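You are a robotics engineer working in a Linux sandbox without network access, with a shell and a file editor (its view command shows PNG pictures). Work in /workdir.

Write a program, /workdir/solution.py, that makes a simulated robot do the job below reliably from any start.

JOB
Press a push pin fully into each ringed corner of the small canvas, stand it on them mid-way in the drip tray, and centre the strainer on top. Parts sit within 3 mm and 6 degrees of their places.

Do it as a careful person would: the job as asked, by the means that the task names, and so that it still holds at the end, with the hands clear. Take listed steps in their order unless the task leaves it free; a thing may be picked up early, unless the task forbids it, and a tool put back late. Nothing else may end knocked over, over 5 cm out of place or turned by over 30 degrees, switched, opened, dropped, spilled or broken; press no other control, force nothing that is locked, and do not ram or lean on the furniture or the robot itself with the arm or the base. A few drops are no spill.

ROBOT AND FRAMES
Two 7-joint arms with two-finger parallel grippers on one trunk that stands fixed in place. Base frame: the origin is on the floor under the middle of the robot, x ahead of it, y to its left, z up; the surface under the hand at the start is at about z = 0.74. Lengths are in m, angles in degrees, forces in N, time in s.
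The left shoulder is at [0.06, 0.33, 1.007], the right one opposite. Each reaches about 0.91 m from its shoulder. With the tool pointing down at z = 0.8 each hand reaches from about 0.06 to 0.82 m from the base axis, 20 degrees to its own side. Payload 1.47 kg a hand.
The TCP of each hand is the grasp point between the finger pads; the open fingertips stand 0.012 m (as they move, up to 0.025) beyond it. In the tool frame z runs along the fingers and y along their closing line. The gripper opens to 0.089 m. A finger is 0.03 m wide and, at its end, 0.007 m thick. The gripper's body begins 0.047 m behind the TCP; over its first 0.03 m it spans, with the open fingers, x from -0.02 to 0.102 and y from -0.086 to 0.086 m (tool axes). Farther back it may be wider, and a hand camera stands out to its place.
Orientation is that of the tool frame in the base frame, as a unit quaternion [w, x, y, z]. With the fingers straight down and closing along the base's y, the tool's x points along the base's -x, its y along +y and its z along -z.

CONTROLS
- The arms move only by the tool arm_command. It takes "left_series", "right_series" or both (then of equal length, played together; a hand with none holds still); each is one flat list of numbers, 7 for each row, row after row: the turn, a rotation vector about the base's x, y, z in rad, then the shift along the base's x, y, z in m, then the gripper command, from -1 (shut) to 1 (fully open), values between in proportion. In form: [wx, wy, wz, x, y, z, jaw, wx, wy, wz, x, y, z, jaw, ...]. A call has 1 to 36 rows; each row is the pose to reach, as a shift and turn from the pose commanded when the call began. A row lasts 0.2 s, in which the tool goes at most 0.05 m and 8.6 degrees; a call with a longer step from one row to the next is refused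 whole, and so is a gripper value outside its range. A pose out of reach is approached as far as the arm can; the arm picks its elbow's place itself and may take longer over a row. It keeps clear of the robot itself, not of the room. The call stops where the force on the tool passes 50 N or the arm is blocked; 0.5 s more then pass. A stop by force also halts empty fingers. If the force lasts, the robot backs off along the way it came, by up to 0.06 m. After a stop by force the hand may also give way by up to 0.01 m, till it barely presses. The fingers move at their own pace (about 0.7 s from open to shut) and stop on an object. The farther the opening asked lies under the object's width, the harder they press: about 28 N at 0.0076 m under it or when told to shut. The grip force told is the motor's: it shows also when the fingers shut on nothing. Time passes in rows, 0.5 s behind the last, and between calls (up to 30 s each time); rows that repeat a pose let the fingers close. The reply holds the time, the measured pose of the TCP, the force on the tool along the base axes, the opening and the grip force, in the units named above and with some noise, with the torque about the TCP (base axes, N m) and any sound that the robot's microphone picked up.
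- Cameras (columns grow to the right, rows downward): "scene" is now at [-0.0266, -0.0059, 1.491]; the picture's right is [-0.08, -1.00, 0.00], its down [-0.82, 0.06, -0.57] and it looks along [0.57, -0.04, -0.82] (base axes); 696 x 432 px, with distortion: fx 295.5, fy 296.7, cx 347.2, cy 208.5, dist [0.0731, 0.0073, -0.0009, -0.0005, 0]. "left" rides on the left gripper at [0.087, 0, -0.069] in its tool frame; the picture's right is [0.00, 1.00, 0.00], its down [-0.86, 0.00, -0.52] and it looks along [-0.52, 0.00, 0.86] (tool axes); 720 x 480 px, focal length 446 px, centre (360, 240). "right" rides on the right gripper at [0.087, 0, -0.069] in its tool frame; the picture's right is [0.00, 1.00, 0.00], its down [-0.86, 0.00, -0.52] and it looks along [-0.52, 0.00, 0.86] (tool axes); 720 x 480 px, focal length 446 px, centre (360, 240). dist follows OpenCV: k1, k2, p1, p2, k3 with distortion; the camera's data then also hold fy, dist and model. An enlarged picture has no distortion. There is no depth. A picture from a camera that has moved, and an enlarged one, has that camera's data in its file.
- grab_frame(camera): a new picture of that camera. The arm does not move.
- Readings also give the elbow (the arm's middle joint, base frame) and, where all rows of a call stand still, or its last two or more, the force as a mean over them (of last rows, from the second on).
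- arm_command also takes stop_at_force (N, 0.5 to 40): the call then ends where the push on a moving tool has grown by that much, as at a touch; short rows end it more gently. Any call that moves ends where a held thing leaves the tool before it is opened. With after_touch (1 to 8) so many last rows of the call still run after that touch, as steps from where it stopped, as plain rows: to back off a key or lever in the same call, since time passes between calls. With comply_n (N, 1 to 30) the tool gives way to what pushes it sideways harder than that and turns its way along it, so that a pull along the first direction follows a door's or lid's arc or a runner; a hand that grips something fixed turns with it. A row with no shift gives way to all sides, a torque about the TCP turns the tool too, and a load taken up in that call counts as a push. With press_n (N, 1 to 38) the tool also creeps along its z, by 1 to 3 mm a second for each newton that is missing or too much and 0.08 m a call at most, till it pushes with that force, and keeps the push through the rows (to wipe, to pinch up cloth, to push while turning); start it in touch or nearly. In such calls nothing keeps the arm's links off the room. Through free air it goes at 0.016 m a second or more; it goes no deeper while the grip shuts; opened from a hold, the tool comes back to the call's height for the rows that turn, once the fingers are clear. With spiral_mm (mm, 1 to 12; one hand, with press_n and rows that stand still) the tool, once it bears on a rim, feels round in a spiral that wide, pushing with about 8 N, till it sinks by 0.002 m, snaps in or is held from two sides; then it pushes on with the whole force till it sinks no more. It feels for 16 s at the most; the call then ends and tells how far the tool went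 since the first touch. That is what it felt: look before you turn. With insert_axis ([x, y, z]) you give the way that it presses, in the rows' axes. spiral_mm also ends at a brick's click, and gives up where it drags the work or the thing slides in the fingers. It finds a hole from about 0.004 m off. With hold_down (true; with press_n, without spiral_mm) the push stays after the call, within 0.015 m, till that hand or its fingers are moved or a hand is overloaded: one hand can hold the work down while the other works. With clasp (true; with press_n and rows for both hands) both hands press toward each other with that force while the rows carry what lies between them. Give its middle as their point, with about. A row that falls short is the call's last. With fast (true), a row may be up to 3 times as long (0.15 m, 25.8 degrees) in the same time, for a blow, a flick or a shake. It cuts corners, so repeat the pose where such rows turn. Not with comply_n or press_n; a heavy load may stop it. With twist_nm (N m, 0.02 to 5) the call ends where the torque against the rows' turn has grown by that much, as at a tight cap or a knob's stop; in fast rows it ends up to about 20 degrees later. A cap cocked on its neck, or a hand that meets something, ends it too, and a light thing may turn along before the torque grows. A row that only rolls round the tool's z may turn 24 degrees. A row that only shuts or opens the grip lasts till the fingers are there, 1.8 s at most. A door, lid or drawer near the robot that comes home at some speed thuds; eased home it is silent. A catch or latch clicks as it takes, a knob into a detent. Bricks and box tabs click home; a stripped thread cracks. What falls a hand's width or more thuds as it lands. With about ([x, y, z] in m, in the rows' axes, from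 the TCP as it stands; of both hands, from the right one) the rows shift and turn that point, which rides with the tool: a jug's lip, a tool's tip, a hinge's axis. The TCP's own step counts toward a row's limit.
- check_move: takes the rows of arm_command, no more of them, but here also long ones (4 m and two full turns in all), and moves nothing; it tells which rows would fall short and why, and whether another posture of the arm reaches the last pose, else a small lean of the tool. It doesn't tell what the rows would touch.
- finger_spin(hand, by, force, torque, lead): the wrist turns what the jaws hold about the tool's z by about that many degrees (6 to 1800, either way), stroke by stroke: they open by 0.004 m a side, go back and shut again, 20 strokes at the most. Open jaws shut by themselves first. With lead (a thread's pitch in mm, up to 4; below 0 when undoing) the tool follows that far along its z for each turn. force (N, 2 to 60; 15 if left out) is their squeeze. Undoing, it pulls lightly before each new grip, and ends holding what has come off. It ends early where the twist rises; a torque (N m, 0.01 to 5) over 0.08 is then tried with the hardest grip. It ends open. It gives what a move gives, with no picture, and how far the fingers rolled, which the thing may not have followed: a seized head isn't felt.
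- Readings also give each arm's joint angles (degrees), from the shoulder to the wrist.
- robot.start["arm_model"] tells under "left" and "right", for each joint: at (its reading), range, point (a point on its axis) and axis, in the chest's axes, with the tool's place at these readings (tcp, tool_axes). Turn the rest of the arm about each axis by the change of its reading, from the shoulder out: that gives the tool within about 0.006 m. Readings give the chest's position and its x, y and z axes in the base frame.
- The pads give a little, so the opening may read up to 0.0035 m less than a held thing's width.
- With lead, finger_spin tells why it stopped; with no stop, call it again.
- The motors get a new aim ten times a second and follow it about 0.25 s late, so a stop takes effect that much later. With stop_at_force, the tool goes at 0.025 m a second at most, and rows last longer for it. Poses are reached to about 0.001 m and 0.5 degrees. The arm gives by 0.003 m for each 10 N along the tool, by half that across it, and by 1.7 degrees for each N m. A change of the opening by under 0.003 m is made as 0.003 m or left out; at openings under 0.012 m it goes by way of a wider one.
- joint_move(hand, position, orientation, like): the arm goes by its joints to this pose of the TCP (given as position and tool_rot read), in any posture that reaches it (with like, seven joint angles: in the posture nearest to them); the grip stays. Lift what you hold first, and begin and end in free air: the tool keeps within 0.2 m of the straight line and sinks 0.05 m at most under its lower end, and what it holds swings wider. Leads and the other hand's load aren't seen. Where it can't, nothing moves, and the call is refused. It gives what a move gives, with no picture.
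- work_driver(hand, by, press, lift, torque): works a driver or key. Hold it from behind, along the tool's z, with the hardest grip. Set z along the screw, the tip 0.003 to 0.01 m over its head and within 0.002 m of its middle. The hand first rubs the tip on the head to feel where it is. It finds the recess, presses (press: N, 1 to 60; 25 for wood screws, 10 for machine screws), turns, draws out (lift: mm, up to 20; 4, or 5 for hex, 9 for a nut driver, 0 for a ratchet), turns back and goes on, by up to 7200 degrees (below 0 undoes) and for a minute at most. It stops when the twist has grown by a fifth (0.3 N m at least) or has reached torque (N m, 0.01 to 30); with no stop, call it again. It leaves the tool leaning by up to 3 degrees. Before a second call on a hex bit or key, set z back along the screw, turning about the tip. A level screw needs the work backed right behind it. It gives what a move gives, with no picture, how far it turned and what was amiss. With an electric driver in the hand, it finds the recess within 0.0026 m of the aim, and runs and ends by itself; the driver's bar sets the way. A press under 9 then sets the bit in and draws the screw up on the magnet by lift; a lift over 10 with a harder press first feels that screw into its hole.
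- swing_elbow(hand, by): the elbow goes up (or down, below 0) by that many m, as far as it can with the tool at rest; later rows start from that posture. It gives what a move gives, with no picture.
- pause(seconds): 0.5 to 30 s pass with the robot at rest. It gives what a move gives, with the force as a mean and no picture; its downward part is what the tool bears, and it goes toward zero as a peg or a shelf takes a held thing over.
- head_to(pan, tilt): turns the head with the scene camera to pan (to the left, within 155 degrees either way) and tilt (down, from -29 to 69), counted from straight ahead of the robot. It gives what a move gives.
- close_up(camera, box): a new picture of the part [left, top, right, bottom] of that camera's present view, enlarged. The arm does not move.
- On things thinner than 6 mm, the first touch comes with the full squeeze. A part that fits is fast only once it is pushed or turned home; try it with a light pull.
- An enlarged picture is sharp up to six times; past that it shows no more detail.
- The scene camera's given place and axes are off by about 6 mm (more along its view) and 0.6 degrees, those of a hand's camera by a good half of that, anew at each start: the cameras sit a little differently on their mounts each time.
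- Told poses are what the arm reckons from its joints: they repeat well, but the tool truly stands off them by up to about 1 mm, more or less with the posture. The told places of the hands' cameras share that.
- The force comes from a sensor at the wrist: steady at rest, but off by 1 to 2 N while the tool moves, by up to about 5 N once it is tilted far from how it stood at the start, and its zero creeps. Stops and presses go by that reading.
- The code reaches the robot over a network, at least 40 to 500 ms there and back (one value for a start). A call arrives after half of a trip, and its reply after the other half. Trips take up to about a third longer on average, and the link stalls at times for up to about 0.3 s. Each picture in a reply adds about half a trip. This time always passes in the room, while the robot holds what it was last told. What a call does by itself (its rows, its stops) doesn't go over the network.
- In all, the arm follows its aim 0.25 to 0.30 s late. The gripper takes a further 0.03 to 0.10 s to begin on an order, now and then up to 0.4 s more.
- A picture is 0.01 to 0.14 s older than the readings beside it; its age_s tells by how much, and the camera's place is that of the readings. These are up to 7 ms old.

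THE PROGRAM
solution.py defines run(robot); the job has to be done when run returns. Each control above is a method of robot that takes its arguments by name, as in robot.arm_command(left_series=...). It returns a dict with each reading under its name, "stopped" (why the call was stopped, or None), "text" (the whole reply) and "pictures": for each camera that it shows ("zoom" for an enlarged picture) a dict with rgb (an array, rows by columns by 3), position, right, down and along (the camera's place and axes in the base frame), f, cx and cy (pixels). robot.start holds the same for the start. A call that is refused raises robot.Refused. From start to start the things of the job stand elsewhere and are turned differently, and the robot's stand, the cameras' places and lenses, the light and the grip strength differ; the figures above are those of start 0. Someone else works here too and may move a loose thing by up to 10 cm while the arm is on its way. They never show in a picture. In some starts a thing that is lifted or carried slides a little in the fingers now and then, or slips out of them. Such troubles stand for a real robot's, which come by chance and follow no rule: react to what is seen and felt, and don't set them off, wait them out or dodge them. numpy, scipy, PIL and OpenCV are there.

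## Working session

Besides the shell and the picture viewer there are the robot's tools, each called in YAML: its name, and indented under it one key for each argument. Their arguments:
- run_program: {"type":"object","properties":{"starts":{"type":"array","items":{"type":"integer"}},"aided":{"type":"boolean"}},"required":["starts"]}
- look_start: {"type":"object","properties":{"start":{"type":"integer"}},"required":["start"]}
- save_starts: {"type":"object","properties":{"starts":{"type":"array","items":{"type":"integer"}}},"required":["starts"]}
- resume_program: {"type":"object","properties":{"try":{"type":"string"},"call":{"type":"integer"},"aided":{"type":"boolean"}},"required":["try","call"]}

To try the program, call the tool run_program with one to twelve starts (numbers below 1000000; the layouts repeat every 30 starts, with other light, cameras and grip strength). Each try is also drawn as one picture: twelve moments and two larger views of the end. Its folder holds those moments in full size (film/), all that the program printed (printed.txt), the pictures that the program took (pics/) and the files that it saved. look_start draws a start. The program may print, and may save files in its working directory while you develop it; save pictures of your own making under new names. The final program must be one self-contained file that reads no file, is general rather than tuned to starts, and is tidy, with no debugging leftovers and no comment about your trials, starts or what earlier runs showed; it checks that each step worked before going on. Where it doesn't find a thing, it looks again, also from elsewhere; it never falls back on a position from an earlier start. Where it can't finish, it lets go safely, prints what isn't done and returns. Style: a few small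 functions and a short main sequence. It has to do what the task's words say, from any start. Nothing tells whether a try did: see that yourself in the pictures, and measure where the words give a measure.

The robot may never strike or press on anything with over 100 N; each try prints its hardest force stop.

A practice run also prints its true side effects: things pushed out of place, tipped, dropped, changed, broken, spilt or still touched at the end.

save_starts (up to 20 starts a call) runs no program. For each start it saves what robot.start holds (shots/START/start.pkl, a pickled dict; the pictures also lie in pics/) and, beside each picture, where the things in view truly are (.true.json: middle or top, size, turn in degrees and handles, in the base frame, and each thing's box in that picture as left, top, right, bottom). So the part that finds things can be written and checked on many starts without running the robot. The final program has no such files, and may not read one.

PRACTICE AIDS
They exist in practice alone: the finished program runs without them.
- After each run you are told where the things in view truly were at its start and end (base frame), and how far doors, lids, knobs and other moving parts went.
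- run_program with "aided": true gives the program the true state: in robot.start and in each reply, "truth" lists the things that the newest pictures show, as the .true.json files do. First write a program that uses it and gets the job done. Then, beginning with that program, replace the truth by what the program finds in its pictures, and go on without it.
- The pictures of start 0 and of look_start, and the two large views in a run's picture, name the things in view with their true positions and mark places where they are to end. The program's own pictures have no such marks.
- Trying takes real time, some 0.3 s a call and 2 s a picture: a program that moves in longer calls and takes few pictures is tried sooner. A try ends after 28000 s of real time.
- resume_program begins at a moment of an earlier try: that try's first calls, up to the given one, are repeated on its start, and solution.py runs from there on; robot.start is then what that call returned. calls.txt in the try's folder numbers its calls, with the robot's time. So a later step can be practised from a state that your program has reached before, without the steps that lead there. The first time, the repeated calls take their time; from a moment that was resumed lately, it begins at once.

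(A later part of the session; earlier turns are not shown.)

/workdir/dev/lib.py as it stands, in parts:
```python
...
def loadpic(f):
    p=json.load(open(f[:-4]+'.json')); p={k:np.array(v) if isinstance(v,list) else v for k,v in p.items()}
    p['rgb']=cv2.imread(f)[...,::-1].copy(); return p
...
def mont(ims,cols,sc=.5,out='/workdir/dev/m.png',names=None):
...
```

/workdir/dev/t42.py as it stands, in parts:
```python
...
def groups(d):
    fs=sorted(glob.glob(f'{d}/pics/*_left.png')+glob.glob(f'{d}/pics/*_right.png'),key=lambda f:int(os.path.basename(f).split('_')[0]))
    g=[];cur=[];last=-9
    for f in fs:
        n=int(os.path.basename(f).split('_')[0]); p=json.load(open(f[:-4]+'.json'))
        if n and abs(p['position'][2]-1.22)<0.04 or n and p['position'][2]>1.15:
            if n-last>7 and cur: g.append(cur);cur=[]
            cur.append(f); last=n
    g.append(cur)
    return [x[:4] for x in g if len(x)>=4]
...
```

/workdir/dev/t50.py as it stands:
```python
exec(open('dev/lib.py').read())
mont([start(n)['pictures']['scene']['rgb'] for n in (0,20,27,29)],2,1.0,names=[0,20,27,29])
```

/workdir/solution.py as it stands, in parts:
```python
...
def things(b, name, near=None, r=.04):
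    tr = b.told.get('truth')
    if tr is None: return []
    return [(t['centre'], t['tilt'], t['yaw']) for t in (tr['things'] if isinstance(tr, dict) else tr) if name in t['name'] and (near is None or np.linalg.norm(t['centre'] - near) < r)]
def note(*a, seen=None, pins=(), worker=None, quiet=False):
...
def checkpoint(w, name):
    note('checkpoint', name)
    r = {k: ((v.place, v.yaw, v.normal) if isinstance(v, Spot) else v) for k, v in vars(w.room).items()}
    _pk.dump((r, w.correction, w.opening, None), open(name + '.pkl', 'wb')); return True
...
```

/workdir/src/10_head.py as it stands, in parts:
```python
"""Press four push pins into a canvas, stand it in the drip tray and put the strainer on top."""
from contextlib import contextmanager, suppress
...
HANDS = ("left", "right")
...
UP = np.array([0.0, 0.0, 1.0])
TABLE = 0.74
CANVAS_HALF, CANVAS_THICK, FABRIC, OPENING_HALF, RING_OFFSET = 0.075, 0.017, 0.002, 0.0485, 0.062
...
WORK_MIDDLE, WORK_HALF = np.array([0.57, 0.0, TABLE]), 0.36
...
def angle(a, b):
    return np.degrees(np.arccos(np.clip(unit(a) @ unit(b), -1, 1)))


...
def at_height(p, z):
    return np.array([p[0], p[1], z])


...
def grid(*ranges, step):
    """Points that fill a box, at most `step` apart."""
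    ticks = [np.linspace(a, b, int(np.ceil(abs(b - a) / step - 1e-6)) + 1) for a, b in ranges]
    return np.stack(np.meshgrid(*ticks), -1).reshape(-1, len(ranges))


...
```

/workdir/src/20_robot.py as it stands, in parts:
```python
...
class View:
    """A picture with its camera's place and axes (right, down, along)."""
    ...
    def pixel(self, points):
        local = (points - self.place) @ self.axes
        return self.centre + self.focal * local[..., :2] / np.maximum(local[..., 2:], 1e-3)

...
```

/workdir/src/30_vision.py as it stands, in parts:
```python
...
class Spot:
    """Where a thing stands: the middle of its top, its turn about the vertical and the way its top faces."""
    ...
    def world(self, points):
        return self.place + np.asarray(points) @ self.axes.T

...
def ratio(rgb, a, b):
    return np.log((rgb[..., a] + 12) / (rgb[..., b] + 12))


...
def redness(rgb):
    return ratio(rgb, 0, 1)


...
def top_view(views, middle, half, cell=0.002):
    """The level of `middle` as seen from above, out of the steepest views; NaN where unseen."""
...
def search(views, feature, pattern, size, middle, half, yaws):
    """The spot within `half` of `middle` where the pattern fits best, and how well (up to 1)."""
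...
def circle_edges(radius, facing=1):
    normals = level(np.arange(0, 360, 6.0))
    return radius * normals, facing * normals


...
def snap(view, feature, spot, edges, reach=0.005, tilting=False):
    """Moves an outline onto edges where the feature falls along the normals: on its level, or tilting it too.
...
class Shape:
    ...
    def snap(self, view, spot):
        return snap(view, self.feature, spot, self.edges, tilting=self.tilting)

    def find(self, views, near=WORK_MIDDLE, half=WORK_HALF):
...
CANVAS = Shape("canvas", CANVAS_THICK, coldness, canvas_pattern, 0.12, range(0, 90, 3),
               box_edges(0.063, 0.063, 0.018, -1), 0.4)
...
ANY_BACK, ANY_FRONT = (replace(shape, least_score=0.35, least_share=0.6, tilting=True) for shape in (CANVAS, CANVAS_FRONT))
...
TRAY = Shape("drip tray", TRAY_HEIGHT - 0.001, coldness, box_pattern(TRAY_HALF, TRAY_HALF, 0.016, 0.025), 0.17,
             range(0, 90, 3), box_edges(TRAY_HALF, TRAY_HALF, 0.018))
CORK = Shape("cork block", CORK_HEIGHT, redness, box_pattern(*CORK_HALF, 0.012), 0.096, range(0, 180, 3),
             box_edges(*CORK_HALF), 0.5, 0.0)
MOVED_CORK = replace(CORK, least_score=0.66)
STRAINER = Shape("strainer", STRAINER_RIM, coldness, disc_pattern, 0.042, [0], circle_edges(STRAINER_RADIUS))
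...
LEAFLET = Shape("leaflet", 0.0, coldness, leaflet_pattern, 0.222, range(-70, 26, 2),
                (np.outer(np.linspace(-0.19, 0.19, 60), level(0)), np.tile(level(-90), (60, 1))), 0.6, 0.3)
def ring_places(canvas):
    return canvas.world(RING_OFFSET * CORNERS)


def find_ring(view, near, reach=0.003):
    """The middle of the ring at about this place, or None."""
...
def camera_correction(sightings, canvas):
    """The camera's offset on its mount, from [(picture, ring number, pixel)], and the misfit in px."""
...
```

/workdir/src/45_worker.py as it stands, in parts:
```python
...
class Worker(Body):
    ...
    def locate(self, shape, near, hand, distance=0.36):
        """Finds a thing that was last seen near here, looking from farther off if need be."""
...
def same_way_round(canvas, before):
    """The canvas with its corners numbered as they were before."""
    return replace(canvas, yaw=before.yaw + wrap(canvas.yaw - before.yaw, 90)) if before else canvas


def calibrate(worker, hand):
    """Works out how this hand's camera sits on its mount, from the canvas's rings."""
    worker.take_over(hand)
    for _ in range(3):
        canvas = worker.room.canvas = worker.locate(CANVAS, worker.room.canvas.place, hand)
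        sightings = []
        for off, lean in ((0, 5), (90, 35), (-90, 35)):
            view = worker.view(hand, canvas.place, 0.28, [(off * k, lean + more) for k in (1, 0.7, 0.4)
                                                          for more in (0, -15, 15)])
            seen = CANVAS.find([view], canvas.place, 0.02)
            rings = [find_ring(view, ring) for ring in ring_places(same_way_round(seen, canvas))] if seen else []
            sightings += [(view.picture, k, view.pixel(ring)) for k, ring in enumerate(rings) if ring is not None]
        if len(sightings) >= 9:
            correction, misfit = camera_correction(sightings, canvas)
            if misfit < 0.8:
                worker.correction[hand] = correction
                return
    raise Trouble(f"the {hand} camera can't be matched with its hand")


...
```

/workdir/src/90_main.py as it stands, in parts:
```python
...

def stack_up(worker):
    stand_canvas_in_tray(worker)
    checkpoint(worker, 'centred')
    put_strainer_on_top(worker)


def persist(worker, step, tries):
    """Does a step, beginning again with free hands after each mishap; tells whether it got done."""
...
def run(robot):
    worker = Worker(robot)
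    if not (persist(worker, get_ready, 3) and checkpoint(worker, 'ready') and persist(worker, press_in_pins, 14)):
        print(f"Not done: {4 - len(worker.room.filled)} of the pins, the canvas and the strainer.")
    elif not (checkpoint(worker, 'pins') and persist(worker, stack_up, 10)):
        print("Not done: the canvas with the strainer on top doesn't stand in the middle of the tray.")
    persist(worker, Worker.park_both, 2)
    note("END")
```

```bash
cd /workdir && cat > dev/t51.py <<'EOF'
exec(open('dev/lib.py').read())
d='/workdir/runs/068_start96/pics/'
canvas=Spot(np.array([.433,-.04,TABLE+CANVAS_THICK]),57.0); S=[]; ims=[]
for n in ('019_left','021_left','024_left','028_left','032_right','034_right','037_right','041_right','043_right','046_right'):
    v=View(loadpic(d+n+'.png'))
    sp,score=search([v],CANVAS.feature,CANVAS.pattern,CANVAS.size,canvas.place,.02,CANVAS.yaws)
    sn=CANVAS.snap(v,sp) if sp else None
    seen=CANVAS.find([v],canvas.place,.02)
    rings=[find_ring(v,r) for r in ring_places(same_way_round(seen,canvas))] if seen else []
    print(n,v.place,round(score,2),sn and (sn[0].place,round(sn[1],2)),[r is not None for r in rings])
    im=v.rgb.astype(np.uint8).copy()
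    if seen:
        for r in ring_places(seen): cv2.circle(im,tuple(v.pixel(r).astype(int).tolist()),2,(255,0,0),-1)
    ims.append(im)
mont(ims[4:],3,.8)
EOF
python3 dev/t51.py
```

```text
019_left [ 0.4352 -0.0402  1.1168] 0.91 (array([ 0.4323, -0.0338,  0.757 ]), np.float64(1.0)) [True, True, True, True]
021_left [ 0.5195 -0.1201  1.0086] 0.83 (array([ 0.4324, -0.0342,  0.757 ]), np.float64(1.0)) [True, True, True, True]
024_left [ 0.4183 -0.0476  1.0363] 0.89 (array([ 0.4282, -0.0374,  0.757 ]), np.float64(1.0)) [True, True, True, True]
028_left [ 0.4454 -0.0198  1.0361] 0.91 (array([ 0.4348, -0.0398,  0.757 ]), np.float64(1.0)) [True, True, True, True]
032_right [ 0.4329 -0.034   1.1177] 0.79 (array([ 0.4363, -0.0405,  0.757 ]), np.float64(1.0)) [True, True, True, True]
034_right [0.5353 0.0345 1.0084] 0.72 (array([ 0.4357, -0.0396,  0.757 ]), np.float64(1.0)) [True, True, False, True]
037_right [ 0.4483 -0.0554  1.0367] 0.71 (array([ 0.4338, -0.0377,  0.757 ]), np.float64(1.0)) [True, True, False, False]
041_right [ 0.4259 -0.0257  1.0366] 0.74 (array([ 0.4336, -0.0418,  0.757 ]), np.float64(1.0)) [True, False, False, False]
043_right [ 0.4373 -0.0412  1.1169] 0.79 (array([ 0.4363, -0.0406,  0.757 ]), np.float64(1.0)) [True, True, True, True]
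046_right [0.535  0.0346 1.0089] 0.72 (array([ 0.4358, -0.0395,  0.757 ]), np.float64(1.0)) [True, True, True, True]
```

View /workdir/dev/m.png

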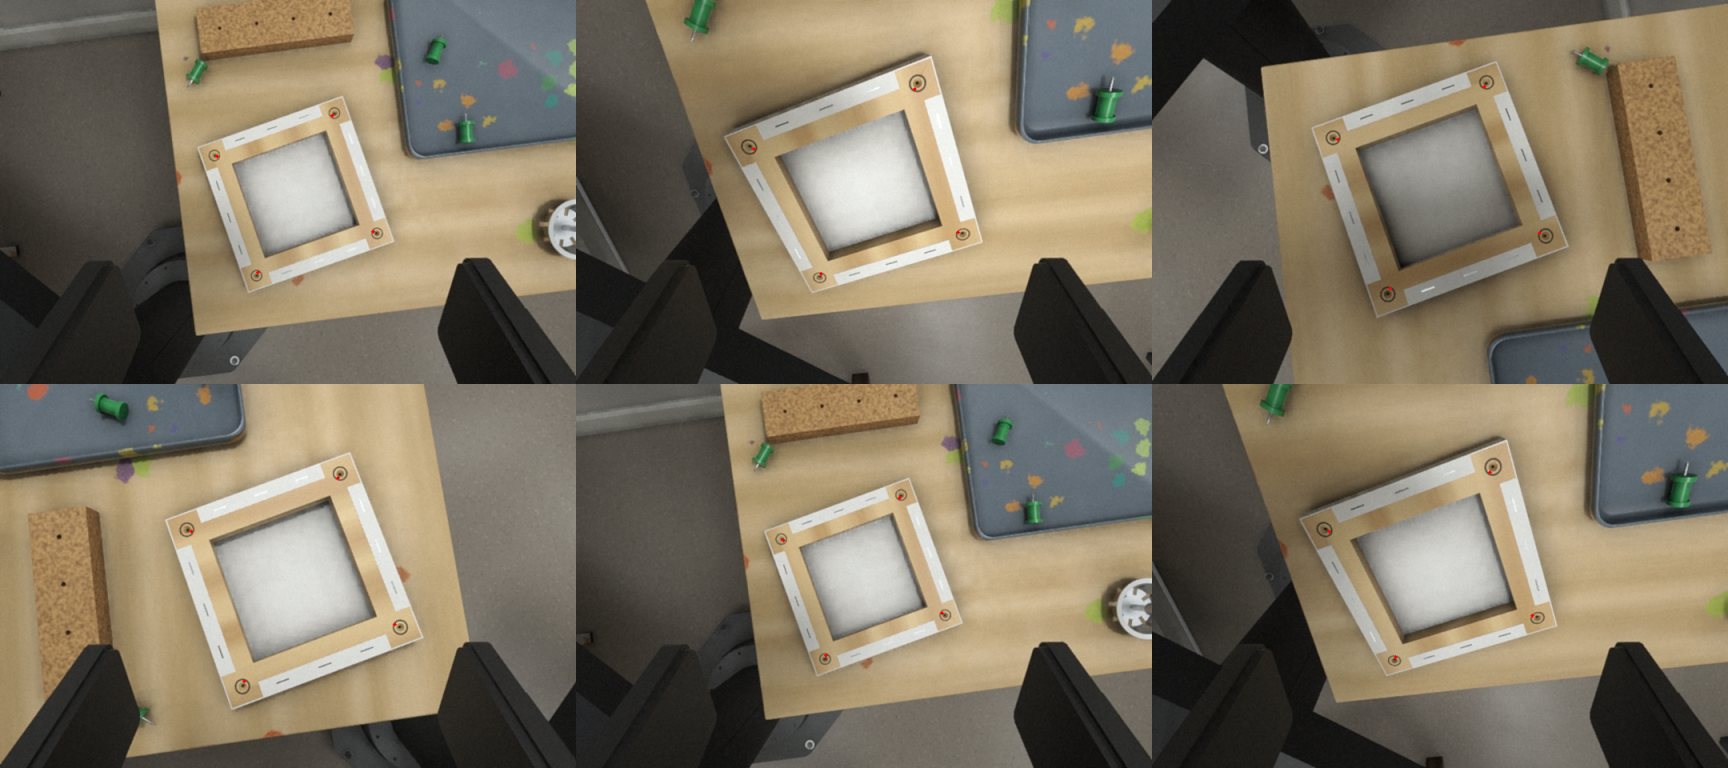

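```bash
cd /workdir && cat > dev/t51.py <<'EOF'
exec(open('dev/lib.py').read())
d='/workdir/runs/068_start96/pics/'
canvas=Spot(np.array([.433,-.04,TABLE+CANVAS_THICK]),57.0)
for hand,names in (('left',('019','021','024','028')),('right',('006','032','034','037','041'))):
    S=[]
    for n in names:
        v=View(loadpic(d+n+'_'+hand+'.png'))
        seen=CANVAS.find([v],canvas.place,.02)
        t,share=ANY_BACK.snap(v,same_way_round(seen,canvas))
        rings=[find_ring(v,r) for r in ring_places(t)]
        print(n,v.picture['f'],v.place,t.place,round(angle(t.normal,UP),1),round(share,2),[r is not None and round(1e3*np.linalg.norm(r-q),1) for r,q in zip(rings,ring_places(t))])
        S+=[(v.picture,k,v.pixel(r)) for k,r in enumerate(rings) if r is not None]
    print(camera_correction(S,canvas),camera_correction(S[-12:],canvas))
    def misfit(x):
        rings = ring_places(Spot(canvas.place + x[6:9], canvas.yaw + np.degrees(x[9])))
        e=[View(dict(p,rgb=np.zeros(0),f=p['f']*(1+x[10])),x[:6]).pixel(rings[k])-px for p,k,px in S]
        return np.r_[np.ravel(e),x[:3]/.03,x[3:6]/.03,x[8]/.0003]
    f=least_squares(misfit,np.zeros(11),x_scale=.001); print(f.x,np.sqrt(np.mean(f.fun[:-7]**2)))
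EOF
python3 dev/t51.py
```

```text
019 446.1 [ 0.4352 -0.0402  1.1168] [ 0.4322 -0.0338  0.7545] 0.2 1.0 [np.float64(0.5), np.float64(0.4), np.float64(0.3), np.float64(0.4)]
021 446.1 [ 0.5195 -0.1201  1.0086] [ 0.4322 -0.0342  0.7567] 0.4 1.0 [np.float64(0.4), np.float64(0.4), np.float64(0.4), np.float64(0.4)]
024 446.1 [ 0.4183 -0.0476  1.0363] [ 0.4283 -0.0374  0.7562] 0.2 1.0 [np.float64(0.4), np.float64(0.3), np.float64(0.3), np.float64(0.3)]
028 446.1 [ 0.4454 -0.0198  1.0361] [ 0.4347 -0.0398  0.7557] 0.3 1.0 [np.float64(0.3), np.float64(0.3), np.float64(0.3), np.float64(0.3)]
(array([ 0.0017,  0.0011, -0.0009,  0.0093,  0.0056,  0.0021]), np.float64(0.3900083738146135)) (array([ 0.0025, -0.001 , -0.0009,  0.0019,  0.0028,  0.0026]), np.float64(0.35717920124757735))
[ 0.0014  0.001  -0.0007  0.0092  0.0066  0.0072 -0.0016  0.0016  0.0002 -0.006   0.0013] 0.4464531602086345
006 446.1 [ 0.4208 -0.0607  1.2203] [ 0.4362 -0.0411  0.7672] 1.0 1.0 [np.float64(0.7), np.float64(0.6), np.float64(0.6), np.float64(0.8)]
032 446.1 [ 0.4329 -0.034   1.1177] [ 0.4361 -0.0402  0.7687] 0.7 1.0 [np.float64(0.5), np.float64(0.5), np.float64(0.5), np.float64(0.5)]
034 446.1 [0.5353 0.0345 1.0084] [ 0.4397 -0.0366  0.7673] 0.2 1.0 [np.float64(0.4), np.float64(0.5), np.float64(0.5), np.float64(0.4)]
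037 446.1 [ 0.4483 -0.0554  1.0367] [ 0.4343 -0.0385  0.7692] 0.5 1.0 [np.float64(0.4), np.float64(0.4), np.float64(0.5), False]
041 446.1 [ 0.4259 -0.0257  1.0366] [ 0.4334 -0.0411  0.7692] 0.5 1.0 [np.float64(0.4), False, np.float64(0.4), np.float64(0.4)]
(array([ 0.001 ,  0.0023,  0.0131,  0.0028, -0.0079,  0.003 ]), np.float64(0.13916405617079214)) (array([ 0.0008,  0.0017,  0.0131,  0.0007, -0.0072,  0.0019]), np.float64(0.13582774152755944))
[ 0.0013  0.0023  0.0126  0.0027 -0.009   0.0098  0.0009  0.0003  0.      0.002   0.0026] 0.12325667049754424
```

```bash
cd /workdir && cat > dev/t52.py <<'EOF'
exec(open('dev/lib.py').read())
d='/workdir/runs/068_start96/pics/'
canvas=Spot(np.array([.433,-.04,TABLE+CANVAS_THICK]),57.0); ims=[]
for n in ('034','037','041'):
    v=View(loadpic(d+n+'_right.png'))
    seen=CANVAS.find([v],canvas.place,.02)
    t,share=ANY_BACK.snap(v,same_way_round(seen,canvas))
    for r in ring_places(t):
        o,i=circle_edges(0.006,-1),circle_edges(.0045)
        a,s1=snap(v,lightness,Spot(r),o,.003); b,s2=snap(v,lightness,a,i,.0012)
        print(n,round(s1,2),round(s2,2),1e3*(a.place-r),1e3*(b.place-r))
        u,w=v.pixel(r).astype(int); ims.append(cv2.resize(v.rgb[w-22:w+22,u-22:u+22],None,fx=5,fy=5,interpolation=cv2.INTER_CUBIC))
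mont(ims,4,1)
EOF
python3 dev/t52.py
```

```text
034 1.0 1.0 [-0.0887  0.3568  0.    ] [-0.0704  0.3529  0.    ]
034 1.0 1.0 [-0.4623 -0.2127  0.    ] [-0.3966 -0.164   0.    ]
034 1.0 1.0 [ 0.1513 -0.4711  0.    ] [ 0.1741 -0.4276  0.    ]
034 1.0 1.0 [0.4065 0.1475 0.    ] [0.3978 0.1556 0.    ]
037 1.0 1.0 [-0.0877  0.4519  0.    ] [-0.076   0.4261  0.    ]
037 1.0 1.0 [-0.4023 -0.1286  0.    ] [-0.4049 -0.1313  0.    ]
037 1.0 1.0 [ 0.1141 -0.4707  0.    ] [ 0.1178 -0.4839  0.    ]
037 0.93 0.57 [0.6272 0.072  0.    ] [0.6071 0.0809 0.    ]
041 1.0 1.0 [-0.1029  0.4121  0.    ] [-0.0901  0.3977  0.    ]
041 0.82 0.13 [-0.1981 -0.0873  0.    ] [-0.7099 -0.3683  0.    ]
041 1.0 1.0 [ 0.1488 -0.3283  0.    ] [ 0.155  -0.3145  0.    ]
041 1.0 1.0 [0.4196 0.0963 0.    ] [0.3917 0.0794 0.    ]
```

View /workdir/dev/m.png

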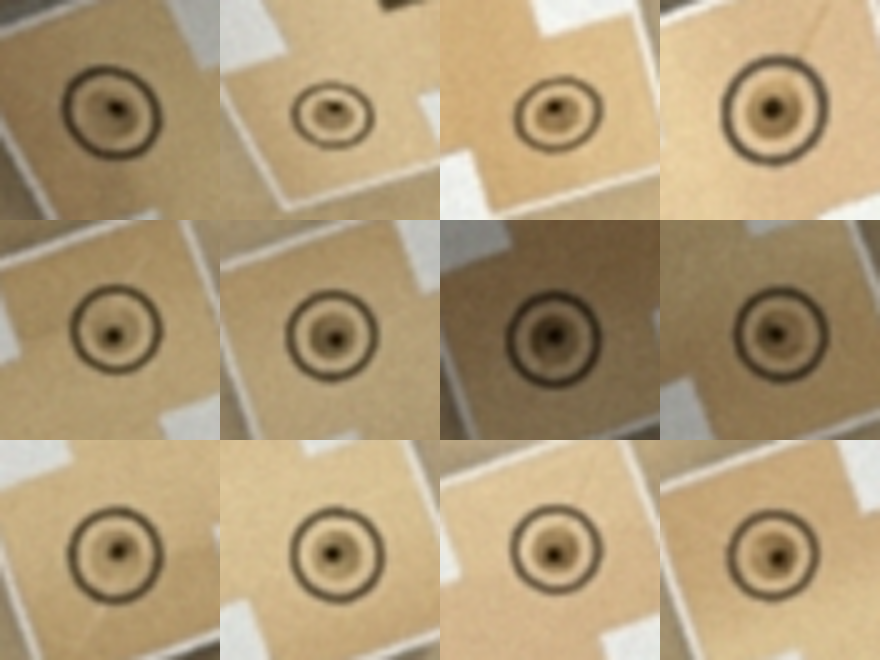

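```bash
cd /workdir && python3 - <<'EOF'
import glob,pickle,numpy as np
C={}
for f in glob.glob('runs/0[4-6]*/ready.pkl'):
    r,c,_,_=pickle.load(open(f,'rb')); n=f.split('start')[1].split('/')[0]
    for h in c: C[n,h]=c[h]
A=np.array(list(C.values())); print(len(A),(1e3*A.std(0)).round(1),(1e3*np.abs(A).max(0)).round(1)); print(np.sort(1e3*A[:,2]).round()[[0,1,2,3,4,-5,-4,-3,-2,-1]])
EOF
python3 - <<'EOF'
def sub(f,a,b):
    s=open(f).read(); assert s.count(a)==1,(f,a,s.count(a)); open(f,'w').write(s.replace(a,b))
sub('/workdir/src/45_worker.py','''    for _ in range(3):
        canvas = worker.room.canvas = worker.locate(CANVAS, worker.room.canvas.place, hand)
        sightings = []
        for off, lean in ((0, 5), (90, 35), (-90, 35)):
            view = worker.view(hand, canvas.place, 0.28, [(off * k, lean + more) for k in (1, 0.7, 0.4)
                                                          for more in (0, -15, 15)])
            seen = CANVAS.find([view], canvas.place, 0.02)
            rings = [find_ring(view, ring) for ring in ring_places(same_way_round(seen, canvas))] if seen else []
            sightings += [(view.picture, k, view.pixel(ring)) for k, ring in enumerate(rings) if ring is not None]
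        if len(sightings) >= 9:
''','''    for distance in (0.28, 0.32, 0.36):
        canvas = worker.room.canvas = worker.locate(CANVAS, worker.room.canvas.place, hand)
        sightings = []
        for off, lean in ((0, 5), (90, 35), (-90, 35)):
            stances = [(off * k, lean + more) for k in (1, 0.7, 0.4) for more in (0, -15, 15)]
            sightings += ring_sightings(worker.view(hand, canvas.place, distance, stances), canvas)
        if len(sightings) >= 9:
''')
sub('/workdir/src/45_worker.py','''def calibrate(worker, hand):''','''def ring_sightings(view, canvas):
    """The (picture, number, pixel) of the canvas's rings, from a camera that may be well off its told place."""
    seen, _ = search([view], CANVAS.feature, CANVAS.pattern, CANVAS.size, canvas.place, 0.025, CANVAS.yaws)
    if not seen:
        return []
    seen, _ = ANY_BACK.snap(view, same_way_round(seen, canvas))
    rings = [find_ring(view, ring) for ring in ring_places(seen)]
    return [(view.picture, k, view.pixel(ring)) for k, ring in enumerate(rings) if ring is not None]


def calibrate(worker, hand):''')
EOF
cat > dev/t53.py <<'EOF'
exec(open('dev/lib.py').read())
import sys
from multiprocessing import Pool
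def job(d):
    r,c,_,_=pickle.load(open(d+'/ready.pkl','rb')); canvas=Spot(*r['canvas']); out=[]
    fs=sorted(glob.glob(d+'/pics/0[0-5]*t.png'))
    for hand in HANDS:
        P=[loadpic(f) for f in fs if hand in f]
        P=[p for p in P if abs(np.linalg.norm(p['position']-canvas.place)-.28)<.012 and p['f']<600 and angle(p['along'],canvas.place-p['position'])<4][:3]
        for dz in (0,.02,-.02):
            S=[]
            for p in P: S+=ring_sightings(View(dict(p,position=p['position']+(c[hand][2]+dz)*p['along'])),canvas)
            if len(S)>5:
                x,m=camera_correction(S,canvas); out.append(f'{len(S)}/{1e3*(x[2]+dz):.1f}/{m:.2f}')
            else: out.append(f'{len(S)}!!')
    return d.split('/')[-1],out
with Pool(4) as pool:
    for o in pool.imap(job,[f[:-10] for f in sorted(glob.glob('runs/068*/ready.pkl')+glob.glob('runs/055*/ready.pkl'))]): print(*o)
EOF
OMP_NUM_THREADS=1 python3 dev/t53.py
```

```text
136 [2.2 1.9 4.1 2.2 2.7 1.4] [ 8.6  5.1 11.3  6.9  7.8  5. ]
[-11. -10.  -9.  -9.  -9.   8.   8.   9.   9.  11.]
055_start52 ['12/0.0/0.14', '12/0.2/0.15', '12/-0.1/0.13', '12/-0.0/0.45', '12/0.1/0.45', '12/-0.2/0.45']
055_start57 ['12/-0.0/0.07', '12/0.1/0.08', '12/-0.1/0.07', '12/0.0/0.12', '12/0.2/0.13', '12/-0.1/0.11']
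055_start64 ['12/-0.0/0.17', '12/0.1/0.18', '12/-0.2/0.17', '12/-0.0/0.27', '12/0.1/0.27', '12/-0.1/0.27']
055_start65 ['12/-0.0/0.09', '12/0.1/0.09', '12/-0.2/0.10', '12/-0.1/0.11', '12/0.1/0.11', '12/-0.2/0.12']
055_start66 ['12/-0.0/0.11', '12/0.1/0.11', '12/-0.2/0.11', '12/0.1/0.13', '12/0.2/0.14', '12/-0.1/0.12']
055_start67 ['12/0.0/0.09', '12/0.1/0.10', '12/-0.1/0.10', '12/0.0/0.17', '12/0.2/0.18', '12/-0.1/0.16']
055_start68 ['12/0.0/0.21', '12/0.2/0.21', '12/-0.1/0.22', '12/-0.1/0.08', '12/0.1/0.07', '12/-0.2/0.09']
055_start69 ['12/-0.0/0.14', '12/0.1/0.13', '12/-0.2/0.15', '12/-0.1/0.16', '12/0.1/0.17', '12/-0.2/0.15']
055_start70 ['11/0.0/0.14', '11/0.2/0.15', '11/-0.1/0.14', '12/0.1/0.17', '12/0.2/0.18', '12/-0.0/0.16']
055_start71 ['12/0.0/0.08', '12/0.1/0.07', '12/-0.1/0.10', '12/-0.0/0.09', '12/0.1/0.10', '12/-0.2/0.09']
055_start72 ['12/-0.0/0.14', '12/0.1/0.14', '12/-0.2/0.14', '12/0.0/0.10', '12/0.2/0.11', '12/-0.1/0.09']
055_start73 ['12/0.0/0.15', '12/0.2/0.16', '12/-0.1/0.15', '12/0.1/0.05', '12/0.2/0.06', '12/-0.1/0.05']
068_start100 ['11/0.1/0.08', '11/0.2/0.08', '11/-0.1/0.10', '12/0.0/0.17', '12/0.1/0.16', '12/-0.1/0.17']
068_start102 ['12/-0.1/0.16', '12/0.1/0.17', '12/-0.2/0.16', '12/0.0/0.13', '12/0.2/0.13', '12/-0.1/0.13']
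068_start103 ['12/0.0/0.35', '12/0.1/0.35', '12/-0.1/0.36', '12/0.0/0.17', '12/0.2/0.18', '12/-0.1/0.15']
068_start104 ['12/-0.0/0.16', '12/0.1/0.16', '12/-0.1/0.16', '12/0.0/0.09', '12/0.2/0.11', '12/-0.1/0.09']
068_start108 ['12/-0.0/0.06', '12/0.1/0.06', '12/-0.2/0.08', '12/0.4/0.45', '12/0.5/0.46', '12/0.3/0.45']
068_start113 ['12/0.0/0.22', '12/0.2/0.20', '12/-0.1/0.23', '12/-0.0/0.20', '12/0.1/0.21', '12/-0.2/0.20']
068_start114 ['12/-0.0/0.15', '12/0.1/0.14', '12/-0.2/0.17', '12/0.0/0.08', '12/0.2/0.10', '12/-0.1/0.08']
068_start116 ['12/-0.0/0.13', '12/0.1/0.13', '12/-0.1/0.14', '12/0.0/0.23', '12/0.1/0.24', '12/-0.1/0.22']
068_start92 ['12/-0.0/0.15', '12/0.2/0.17', '12/-0.2/0.14', '12/-0.0/0.26', '12/0.1/0.27', '12/-0.2/0.26']
068_start98 ['12/-0.0/0.15', '12/0.1/0.15', '12/-0.2/0.15', '12/-0.0/0.10', '12/0.1/0.11', '12/-0.2/0.09']
068_start99 ['12/-0.0/0.19', '12/0.1/0.19', '12/-0.2/0.19', '12/0.0/0.15', '12/0.2/0.16', '12/-0.1/0.14']
```

```bash
cd /workdir && cat > dev/t54.py <<'EOF'
exec(open('dev/lib.py').read())
from multiprocessing import Pool
def job(d):
    r,c,_,_=pickle.load(open(d+'/ready.pkl','rb')); canvas=Spot(*r['canvas']); out=[]
    fs=sorted(glob.glob(d+'/pics/0[0-3]*t.png'))[2:7]
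    P=[(loadpic(f),'left' if 'left' in f else 'right') for f in fs]
    rng=np.random.default_rng(1)
    for dl,dr in ((.016,.016),(-.016,-.016),(.016,-.016),(-.016,.016)):
        e={h:c[h]+np.r_[rng.normal(0,.003,2),dz,rng.normal(0,.005,3)] for h,dz in zip(HANDS,(dl,dr))}
        V=[View(p,e[h]) for p,h in P]
        got=[s.find(V[:4]) for s in (CANVAS,TRAY,STRAINER,CORK,LEAFLET)]+[CANVAS.find(V[4:],canvas.place,.03)]
        out.append(' '.join('--' if g is None else '%2.0f'%(1e3*np.linalg.norm((g.place-r[k][0])[:2])) for g,k in zip(got,('canvas','tray','strainer','cork','leaflet','canvas')))+' |')
    return d.split('/')[-1][4:],out
with Pool(4) as pool:
    for o,p in pool.imap(job,[f[:-10] for f in sorted(glob.glob('runs/068*/ready.pkl')+glob.glob('runs/055*/ready.pkl'))]): print(o.ljust(9),*p)
EOF
time OMP_NUM_THREADS=1 python3 dev/t54.py
```

```text
start52    7  7 11 10  3  4 |  1  7  1  4 14  3 |  4  8  4  8  4  4 |  7  7 10  8  9  9 |
start57    5  6  9  9  3  4 |  3  5  5  7  5  4 |  5  5  8  7  4  3 |  5  8  5  8  7  8 |
start64    1  8  7  7  4  7 |  6  4  1  7  6  8 | 11  6  5 10  4  1 |  5 11  8 13 22  9 |
start65    7  8  7  7 11  2 |  1  8  3 10  3  1 |  4 14  7  7 15  7 |  8 20  7 20 17 12 |
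start66    7  3  5  5  8  1 |  5  5  9  8 14  3 |  3  5  8 15  7  7 |  9 11  8 17 10 14 |
start67    3  4  6  3  4  3 |  2  4  6  3 15  5 |  6  7  9  5  8  6 |  8 10 13  9 15 15 |
start68   10  7  4  2  7  4 |  4  4  9  6  6  3 |  2  9  8  7 12  9 |  8 15  5 15 13 13 |
start69    2  8  2  5  2  3 |  1 10  6  3 13  4 |  5  3 11  4  3  3 |  7  7  5 10 14 11 |
start70    5  7  8  6  8  4 |  2  3  5  4  4  5 |  7  8 10  6  8  2 |  1 12 11 15 10  9 |
start71    8  3  3  3 10  3 |  6  2  6  8  9  4 | 11  3 11  8 15  3 |  5 15  7 19 12 10 |
start72    5  4  4  6  2  1 |  1  8  3  6  4  2 |  6  3  5  1  3  5 |  5 13  8 13 16 11 |
start73    3  9  3  5  7  4 |  4  5  8  6 10  6 |  7  8 11 10 10  5 |  5 14 16 15 14 14 |
start100   7 12  3  3 11  2 |  1 11  3  8 10  2 |  4 13  7  9 15  7 |  4 21  8 19 22 11 |
start102   8  4  8  8  4  3 |  2  6  2  5 14  1 |  3  6  5  6  4  6 |  7 14  7 19 16 11 |
start103   6  6  6  6  4  4 |  1  4  8  6  2  5 |  6  4  8 11 10  2 |  3 16  2 17 17  9 |
start104   4  3 10 218  5  5 |  3  4  2  5  6  6 |  8  8  3 212  4  1 |  1  4  8 11 10  9 |
start108   2  8 11  2  2  1 |  5  6 11  8  4  2 |  9  7 14  4  7  5 |  4 15 15 20 10 12 |
start113   2  4  5  6  6  3 |  3  5  4  7  5  4 |  7  5  7  4 14  4 |  7 15 11 16 11 12 |
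start114   4  6  5  4  4  3 |  1  6  3  3  2  3 |  6  5  2  7  6  4 |  4  5  3 14 16 10 |
start116   2  8  9  7  2  6 |  7  7  8  8 10  8 | 10  5  4  8  5  6 |  5  9 14 13 10 15 |
start92    1  6  3  6  8  4 |  2  5  2  7  8  5 |  4  2  6  1 12  5 |  5 13  8 16  6 13 |
start98    8  4  9  5  4  4 |  1  4  4  3 10  3 |  4  8  5  7  8  7 |  5 11  6 14  7 10 |
start99    3  6  8  8  3  2 |  2  7  1  6 13  1 |  4  2  6  3  3  5 |  7  7 10  7 13 11 |
real	4m24.306s
user	8m29.605s
sys	0m9.037s
```

```bash
cd /workdir && cat > dev/t55.py <<'EOF'
exec(open('dev/lib.py').read())
d='runs/068_start104'
r,c,_,_=pickle.load(open(d+'/ready.pkl','rb'))
fs=sorted(glob.glob(d+'/pics/0[0-3]*t.png'))[2:7]
P=[(loadpic(f),'left' if 'left' in f else 'right') for f in fs]
rng=np.random.default_rng(1)
for dl,dr in ((.016,.016),(-.016,-.016),(.016,-.016),(0,0)):
    e={h:c[h]+(dl!=0)*np.r_[rng.normal(0,.003,2),dz,rng.normal(0,.005,3)] for h,dz in zip(HANDS,(dl,dr))}
    V=[View(p,e[h]) for p,h in P][:4]
    s=CORK
    print([(a.place,a.yaw,round(b,2)) for a,b in (search(V,s.feature,s.pattern,s.size,at_height(m,.76),h,s.yaws) for m,h in ((WORK_MIDDLE,WORK_HALF),([.553,.079],.03)))])
pic,_=top_view(V,at_height(WORK_MIDDLE,.76),.42,.001); mont([pic,128+500*(redness(pic)-.15)],2,.8)
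EOF
python3 dev/t55.py
```

```text
[(array([0.614, 0.286, 0.76 ]), 45, 0.69), (array([0.551, 0.089, 0.76 ]), 141, 0.66)]
[(array([0.55 , 0.082, 0.76 ]), 135, 0.76), (array([0.549, 0.083, 0.76 ]), 135, 0.76)]
[(array([0.612, 0.28 , 0.76 ]), 45, 0.69), (array([0.555, 0.083, 0.76 ]), 141, 0.68)]
[(array([0.552, 0.084, 0.76 ]), 138, 0.72), (array([0.551, 0.085, 0.76 ]), 138, 0.72)]
```

View /workdir/dev/m.png

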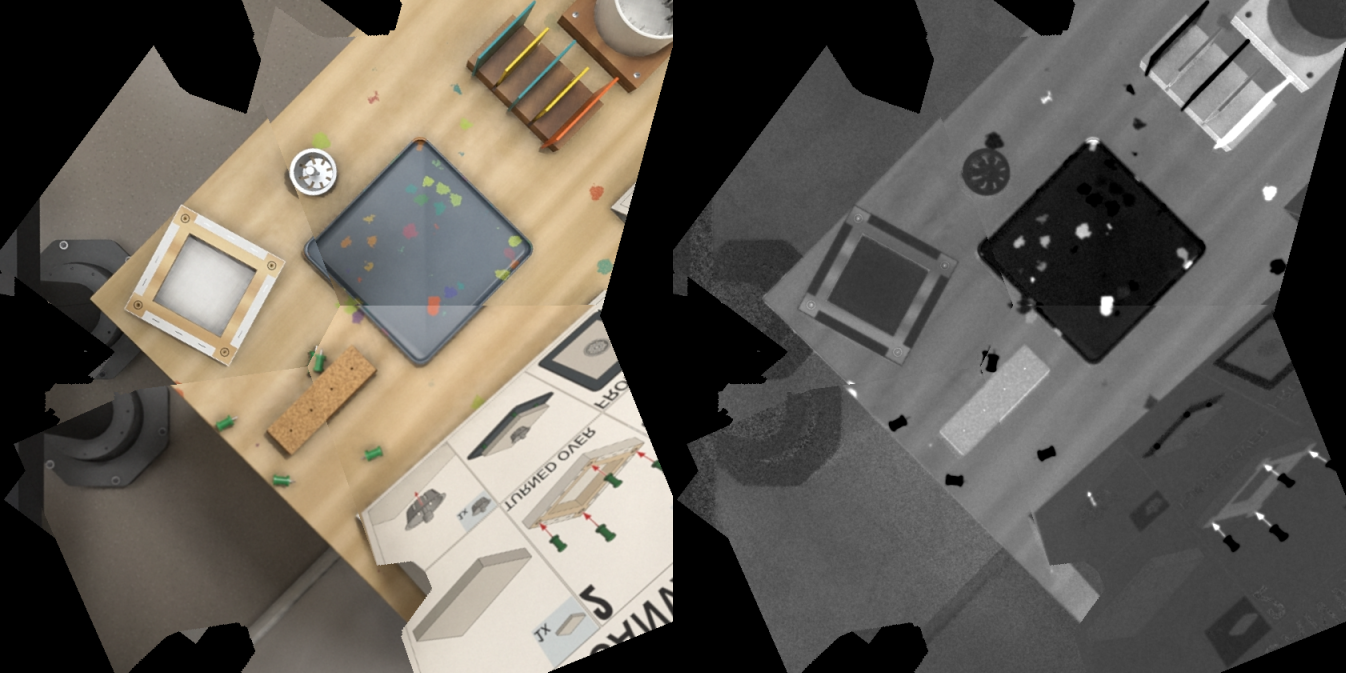

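```bash
cd /workdir && cat > dev/t55.py <<'EOF'
exec(open('dev/lib.py').read())
from multiprocessing import Pool
def job(d):
    r,c,_,_=pickle.load(open(d+'/ready.pkl','rb'))
    fs=sorted(glob.glob(d+'/pics/0[0-3]*t.png'))[2:6]
    V=[View(loadpic(f),c['left' if 'left' in f else 'right']) for f in fs]; s=CORK; out=[]
    cork=Spot(*r['cork']); W=[]
    for v in V:
        w=View(v.picture,np.zeros(6)); w.place,w.axes=v.place,v.axes
        m=cv2.fillConvexPoly(np.zeros(v.rgb.shape[:2],np.uint8),cv2.convexHull(v.pixel(cork.world(grid((-.09,.09),(-.035,.035),(-.02,0),step=1))).astype(np.int32)),1)
        w.rgb=np.where(m[...,None]>0,np.float32(np.nan),v.rgb); W.append(w)
    for f in (redness,lambda rgb:np.clip(ratio(rgb,0,1),0,1),lambda rgb:np.clip(ratio(rgb,0,1),0.1,1)):
        t=search(V,f,s.pattern,s.size,cork.place,.02,s.yaws); u=search(W,f,s.pattern,s.size,at_height(WORK_MIDDLE,.76),WORK_HALF,s.yaws)
        out.append('%.2f/%.2f'%(t[1],u[1]))
    pic,_=top_view(V,cork.place,.012); out.append('cork %.2f'%np.nanmedian(redness(pic)))
    return d.split('/')[-1][4:],out
with Pool(4) as pool:
    for o,p in pool.imap(job,[f[:-10] for f in sorted(glob.glob('runs/068*/ready.pkl')+glob.glob('runs/055*/ready.pkl')+glob.glob('runs/049*/ready.pkl'))]): print(o.ljust(9),*p)
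EOF
OMP_NUM_THREADS=1 python3 dev/t55.py; grep -n "redness" src/*.py
```

```text
start42   0.72/0.55 0.81/0.55 0.78/0.34 cork 0.17
start43   0.81/0.62 0.81/0.67 0.81/0.56 cork 0.23
start44   0.67/0.58 0.78/0.58 0.79/0.51 cork 0.23
start45   0.70/0.56 0.80/0.56 0.81/0.51 cork 0.19
start46   0.73/0.55 0.81/0.55 0.82/0.45 cork 0.24
start47   0.77/0.58 0.78/0.60 0.79/0.57 cork 0.26
start48   0.80/0.60 0.80/0.67 0.80/0.47 cork 0.20
start49   0.83/0.56 0.83/0.60 0.83/0.38 cork 0.22
start50   0.79/0.58 0.79/0.58 0.79/0.50 cork 0.24
start51   0.82/0.60 0.82/0.61 0.82/0.55 cork 0.25
start52   0.82/0.58 0.82/0.59 0.82/0.53 cork 0.32
start53   0.78/0.74 0.78/0.74 0.78/0.62 cork 0.23
start52   0.81/0.58 0.81/0.59 0.81/0.54 cork 0.32
start57   0.83/0.57 0.83/0.57 0.83/0.49 cork 0.20
start64   0.78/0.55 0.78/0.56 0.78/0.54 cork 0.31
start65   0.84/0.62 0.84/0.59 0.80/0.45 cork 0.17
start66   0.70/0.62 0.83/0.61 0.82/0.49 cork 0.19
start67   0.84/0.63 0.84/0.63 0.84/0.40 cork 0.19
start68   0.77/0.64 0.77/0.67 0.77/0.56 cork 0.23
start69   0.84/0.59 0.84/0.61 0.84/0.42 cork 0.22
start70   0.80/0.61 0.80/0.67 0.80/0.50 cork 0.21
start71   0.83/0.55 0.83/0.56 0.83/0.54 cork 0.19
start72   0.67/0.54 0.76/0.56 0.76/0.38 cork 0.19
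start73   0.78/0.59 0.78/0.66 0.78/0.55 cork 0.22
start100  0.81/0.62 0.81/0.62 0.81/0.54 cork 0.23
start102  0.73/0.55 0.80/0.57 0.82/0.50 cork 0.23
start103  0.80/0.59 0.80/0.67 0.80/0.60 cork 0.24
start104  0.72/0.67 0.81/0.67 0.83/0.60 cork 0.24
start108  0.81/0.58 0.81/0.62 0.81/0.49 cork 0.21
start113  0.79/0.76 0.79/0.76 0.79/0.59 cork 0.22
start114  0.82/0.58 0.82/0.58 0.82/0.49 cork 0.19
start116  0.68/0.58 0.79/0.58 0.81/0.45 cork 0.21
start92   0.76/0.67 0.77/0.67 0.78/0.64 cork 0.26
start98   0.78/0.64 0.78/0.64 0.78/0.61 cork 0.28
start99   0.82/0.59 0.82/0.60 0.82/0.45 cork 0.23
src/30_vision.py:38:def redness(rgb):
src/30_vision.py:209:CORK = Shape("cork block", CORK_HEIGHT, redness, box_pattern(*CORK_HALF, 0.012), 0.096, range(0, 180, 3),
```

```bash
cd /workdir && python3 - <<'EOF'
def sub(f,a,b):
    s=open(f).read(); assert s.count(a)==1,(f,a,s.count(a)); open(f,'w').write(s.replace(a,b))
sub('src/30_vision.py','''def redness(rgb):
    return ratio(rgb, 0, 1)
''','''def redness(rgb):
    """High on cork; green things count no lower than grey ones."""
    return np.maximum(ratio(rgb, 0, 1), 0.06)
''')
sub('dev/t55.py',"for f in (redness,lambda rgb:np.clip(ratio(rgb,0,1),0,1),lambda rgb:np.clip(ratio(rgb,0,1),0.1,1)):","for f in (redness,):")
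sub('dev/t55.py',"pic,_=top_view(V,cork.place,.012); out.append('cork %.2f'%np.nanmedian(redness(pic)))","out.append('%.2f %.2f'%tuple(max(snap(v,f,cork,s.edges)[1] for v in V) for f in (redness,lambda rgb:ratio(rgb,0,1))))")
sub('dev/t55.py',"print(o.ljust(9),*p)","print(o[5:],*p,end=' | ')")
EOF
OMP_NUM_THREADS=1 python3 dev/t55.py
```

```text
42 0.82/0.38 0.44 0.45 | 43 0.81/0.64 0.38 0.38 | 44 0.79/0.57 0.69 0.69 | 45 0.81/0.54 0.61 0.61 | 46 0.82/0.54 0.57 0.57 | 47 0.79/0.60 0.40 0.40 | 48 0.80/0.60 0.53 0.53 | 49 0.83/0.56 0.36 0.36 | 50 0.79/0.52 0.58 0.58 | 51 0.82/0.59 0.55 0.55 | 52 0.82/0.58 0.32 0.32 | 53 0.78/0.72 0.42 0.42 | 52 0.81/0.59 0.35 0.35 | 57 0.83/0.49 0.45 0.45 | 64 0.78/0.55 0.65 0.65 | 65 0.84/0.46 0.10 0.12 | 66 0.83/0.50 0.52 0.52 | 67 0.84/0.52 0.46 0.46 | 68 0.77/0.64 0.61 0.61 | 69 0.84/0.57 0.26 0.26 | 70 0.80/0.60 0.49 0.49 | 71 0.83/0.52 0.48 0.48 | 72 0.77/0.41 0.54 0.54 | 73 0.78/0.62 0.52 0.52 | 100 0.81/0.59 0.17 0.17 | 102 0.81/0.55 0.39 0.39 | 103 0.80/0.65 0.39 0.39 | 104 0.82/0.67 0.45 0.45 | 108 0.81/0.57 0.29 0.29 | 113 0.79/0.73 0.60 0.60 | 114 0.82/0.50 0.49 0.49 | 116 0.81/0.57 0.25 0.25 | 92 0.78/0.67 0.70 0.70 | 98 0.78/0.65 0.50 0.50 | 99 0.82/0.58 0.71 0.71 | 
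```

```bash
cd /workdir && python3 - <<'EOF'
def sub(f,a,b):
    s=open(f).read(); assert s.count(a)==1,(f,a,s.count(a)); open(f,'w').write(s.replace(a,b))
sub('src/30_vision.py','least_score=0.66','least_score=0.72')
sub('src/90_main.py',"""        calibrate(worker, hand)
""","""        calibrate(worker, hand)
    checkpoint(worker, 'ready')
""")
sub('src/90_main.py',"""def stack_up(worker):
""","""def stack_up(worker):
    \"\"\"Stands the canvas on its pins in the middle of the tray and centres the strainer on top.\"\"\"
    checkpoint(worker, 'pins')
""")
sub('src/90_main.py'," and checkpoint(worker, 'ready') and "," and ")
sub('src/90_main.py',"elif not (checkpoint(worker, 'pins') and persist(worker, stack_up, 10)):","elif not persist(worker, stack_up, 10):")
EOF
cat > dev/final.sh <<'EOF'
cd /workdir; cat src/*.py | grep -v '^ *\(note(\|checkpoint(\|_TR\.\)' > solution.py
python3 -m pyflakes solution.py; grep -n "note(\|checkpoint\|things(\|_TR\|truth" solution.py; wc -l solution.py; awk 'length>120' solution.py | wc -l
EOF
sh dev/final.sh; awk 'length>120{print length": "$0}' solution.py; python3 -c "import pyflakes" ; python3 -c "import vulture"
```

```text
2135 solution.py
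19
121:                 steps = np.linspace(self.joints(hand), posture, int(np.abs(posture - self.joints(hand)).sum() / 2.5) + 3)
124: CANVAS_FRONT = Shape("standing canvas", FRONT - TABLE, whiteness, box_pattern(CANVAS_HALF, CANVAS_HALF, 0.012, 0.04), 0.125,
123: ANY_BACK, ANY_FRONT = (replace(shape, least_score=0.35, least_share=0.6, tilting=True) for shape in (CANVAS, CANVAS_FRONT))
121:         ends = [refine_pin(silhouettes, Pin.around(best.middle, sign * best.axis), tolerances=[0.2]) for sign in (1, -1)]
122:     sights = (points[:, None] + np.linspace(0.0005, 0.025, 50)[:, None] * unit(view.place - pin.middle) - pin.root) @ axes
125:     hidden = np.any([(a < sights[..., 2]) & (sights[..., 2] < b) & (np.hypot(sights[..., 0], sights[..., 1]) < radius - 1e-4)
121:     """The pose of a pin between two pads that close along `side`, and its match; the holding hand's view comes first."""
123:     wide, fine = (grid((-reach, reach), (-reach, reach), step=step) for reach, step in ((0.007, 0.0005), (0.0008, 0.0002)))
128:     pin, match = match_edges(views, pin, side, wide @ plane, side, np.linspace(-30, 30, 21), 0.0003, [range(-8, 9, 4), watched])
123:         others, other_radii = self.spheres(other(hand), self.joints(other(hand)) if other_joints is None else other_joints)
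121:             views += [worker.view_from_above(hand, np.array([x, y, TABLE]), 0.48, first=first) for x, y in targets[hand]]
123:     room.leaflet = (LEAFLET.find(views, room.leaflet.place, 0.04) or room.leaflet) if room.leaflet else LEAFLET.find(views)
130:             under = -np.maximum(*(outside_box(spots + by @ axes, (0.0115, FINGER_THICK)) for by in (0 * stroke, rolled - stroke)))
122:     if support(seen, again) < 0.3 or np.linalg.norm(again.middle - pin.middle) > 0.005 or angle(again.axis, pin.axis) > 8:
122: CANVAS_POINTS = np.vstack([grid((-CANVAS_HALF, CANVAS_HALF), (-CANVAS_HALF, CANVAS_HALF), (-CANVAS_THICK, 0), step=0.038),
123:     room.canvas, worker.load[hand] = None, canvas_load(bar_hold(*grip), partial(put_back, worker, hand, pose, BAR_OPENING))
121:     top = max(top, top.turned(180), key=lambda spot: np.nansum(greenness(view.sample(view.rgb, spot.world(pins)[None]))))
122:     """A hand, and its pose, in which the shut fingers touch this point of the canvas's top edge from outside; or None."""
121:     worker.load[hand] = Load(partial(put_back, worker, hand, pose, KNOB_OPENING), (seen.world(body) - pose[0]) @ pose[1])
python3.13: No module named pyflakes
Traceback (most recent call last):
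  File "<string>", line 1, in <module>
    import pyflakes
ModuleNotFoundError: No module named 'pyflakes'
Traceback (most recent call last):
  File "<string>", line 1, in <module>
    import vulture
ModuleNotFoundError: No module named 'vulture'
```

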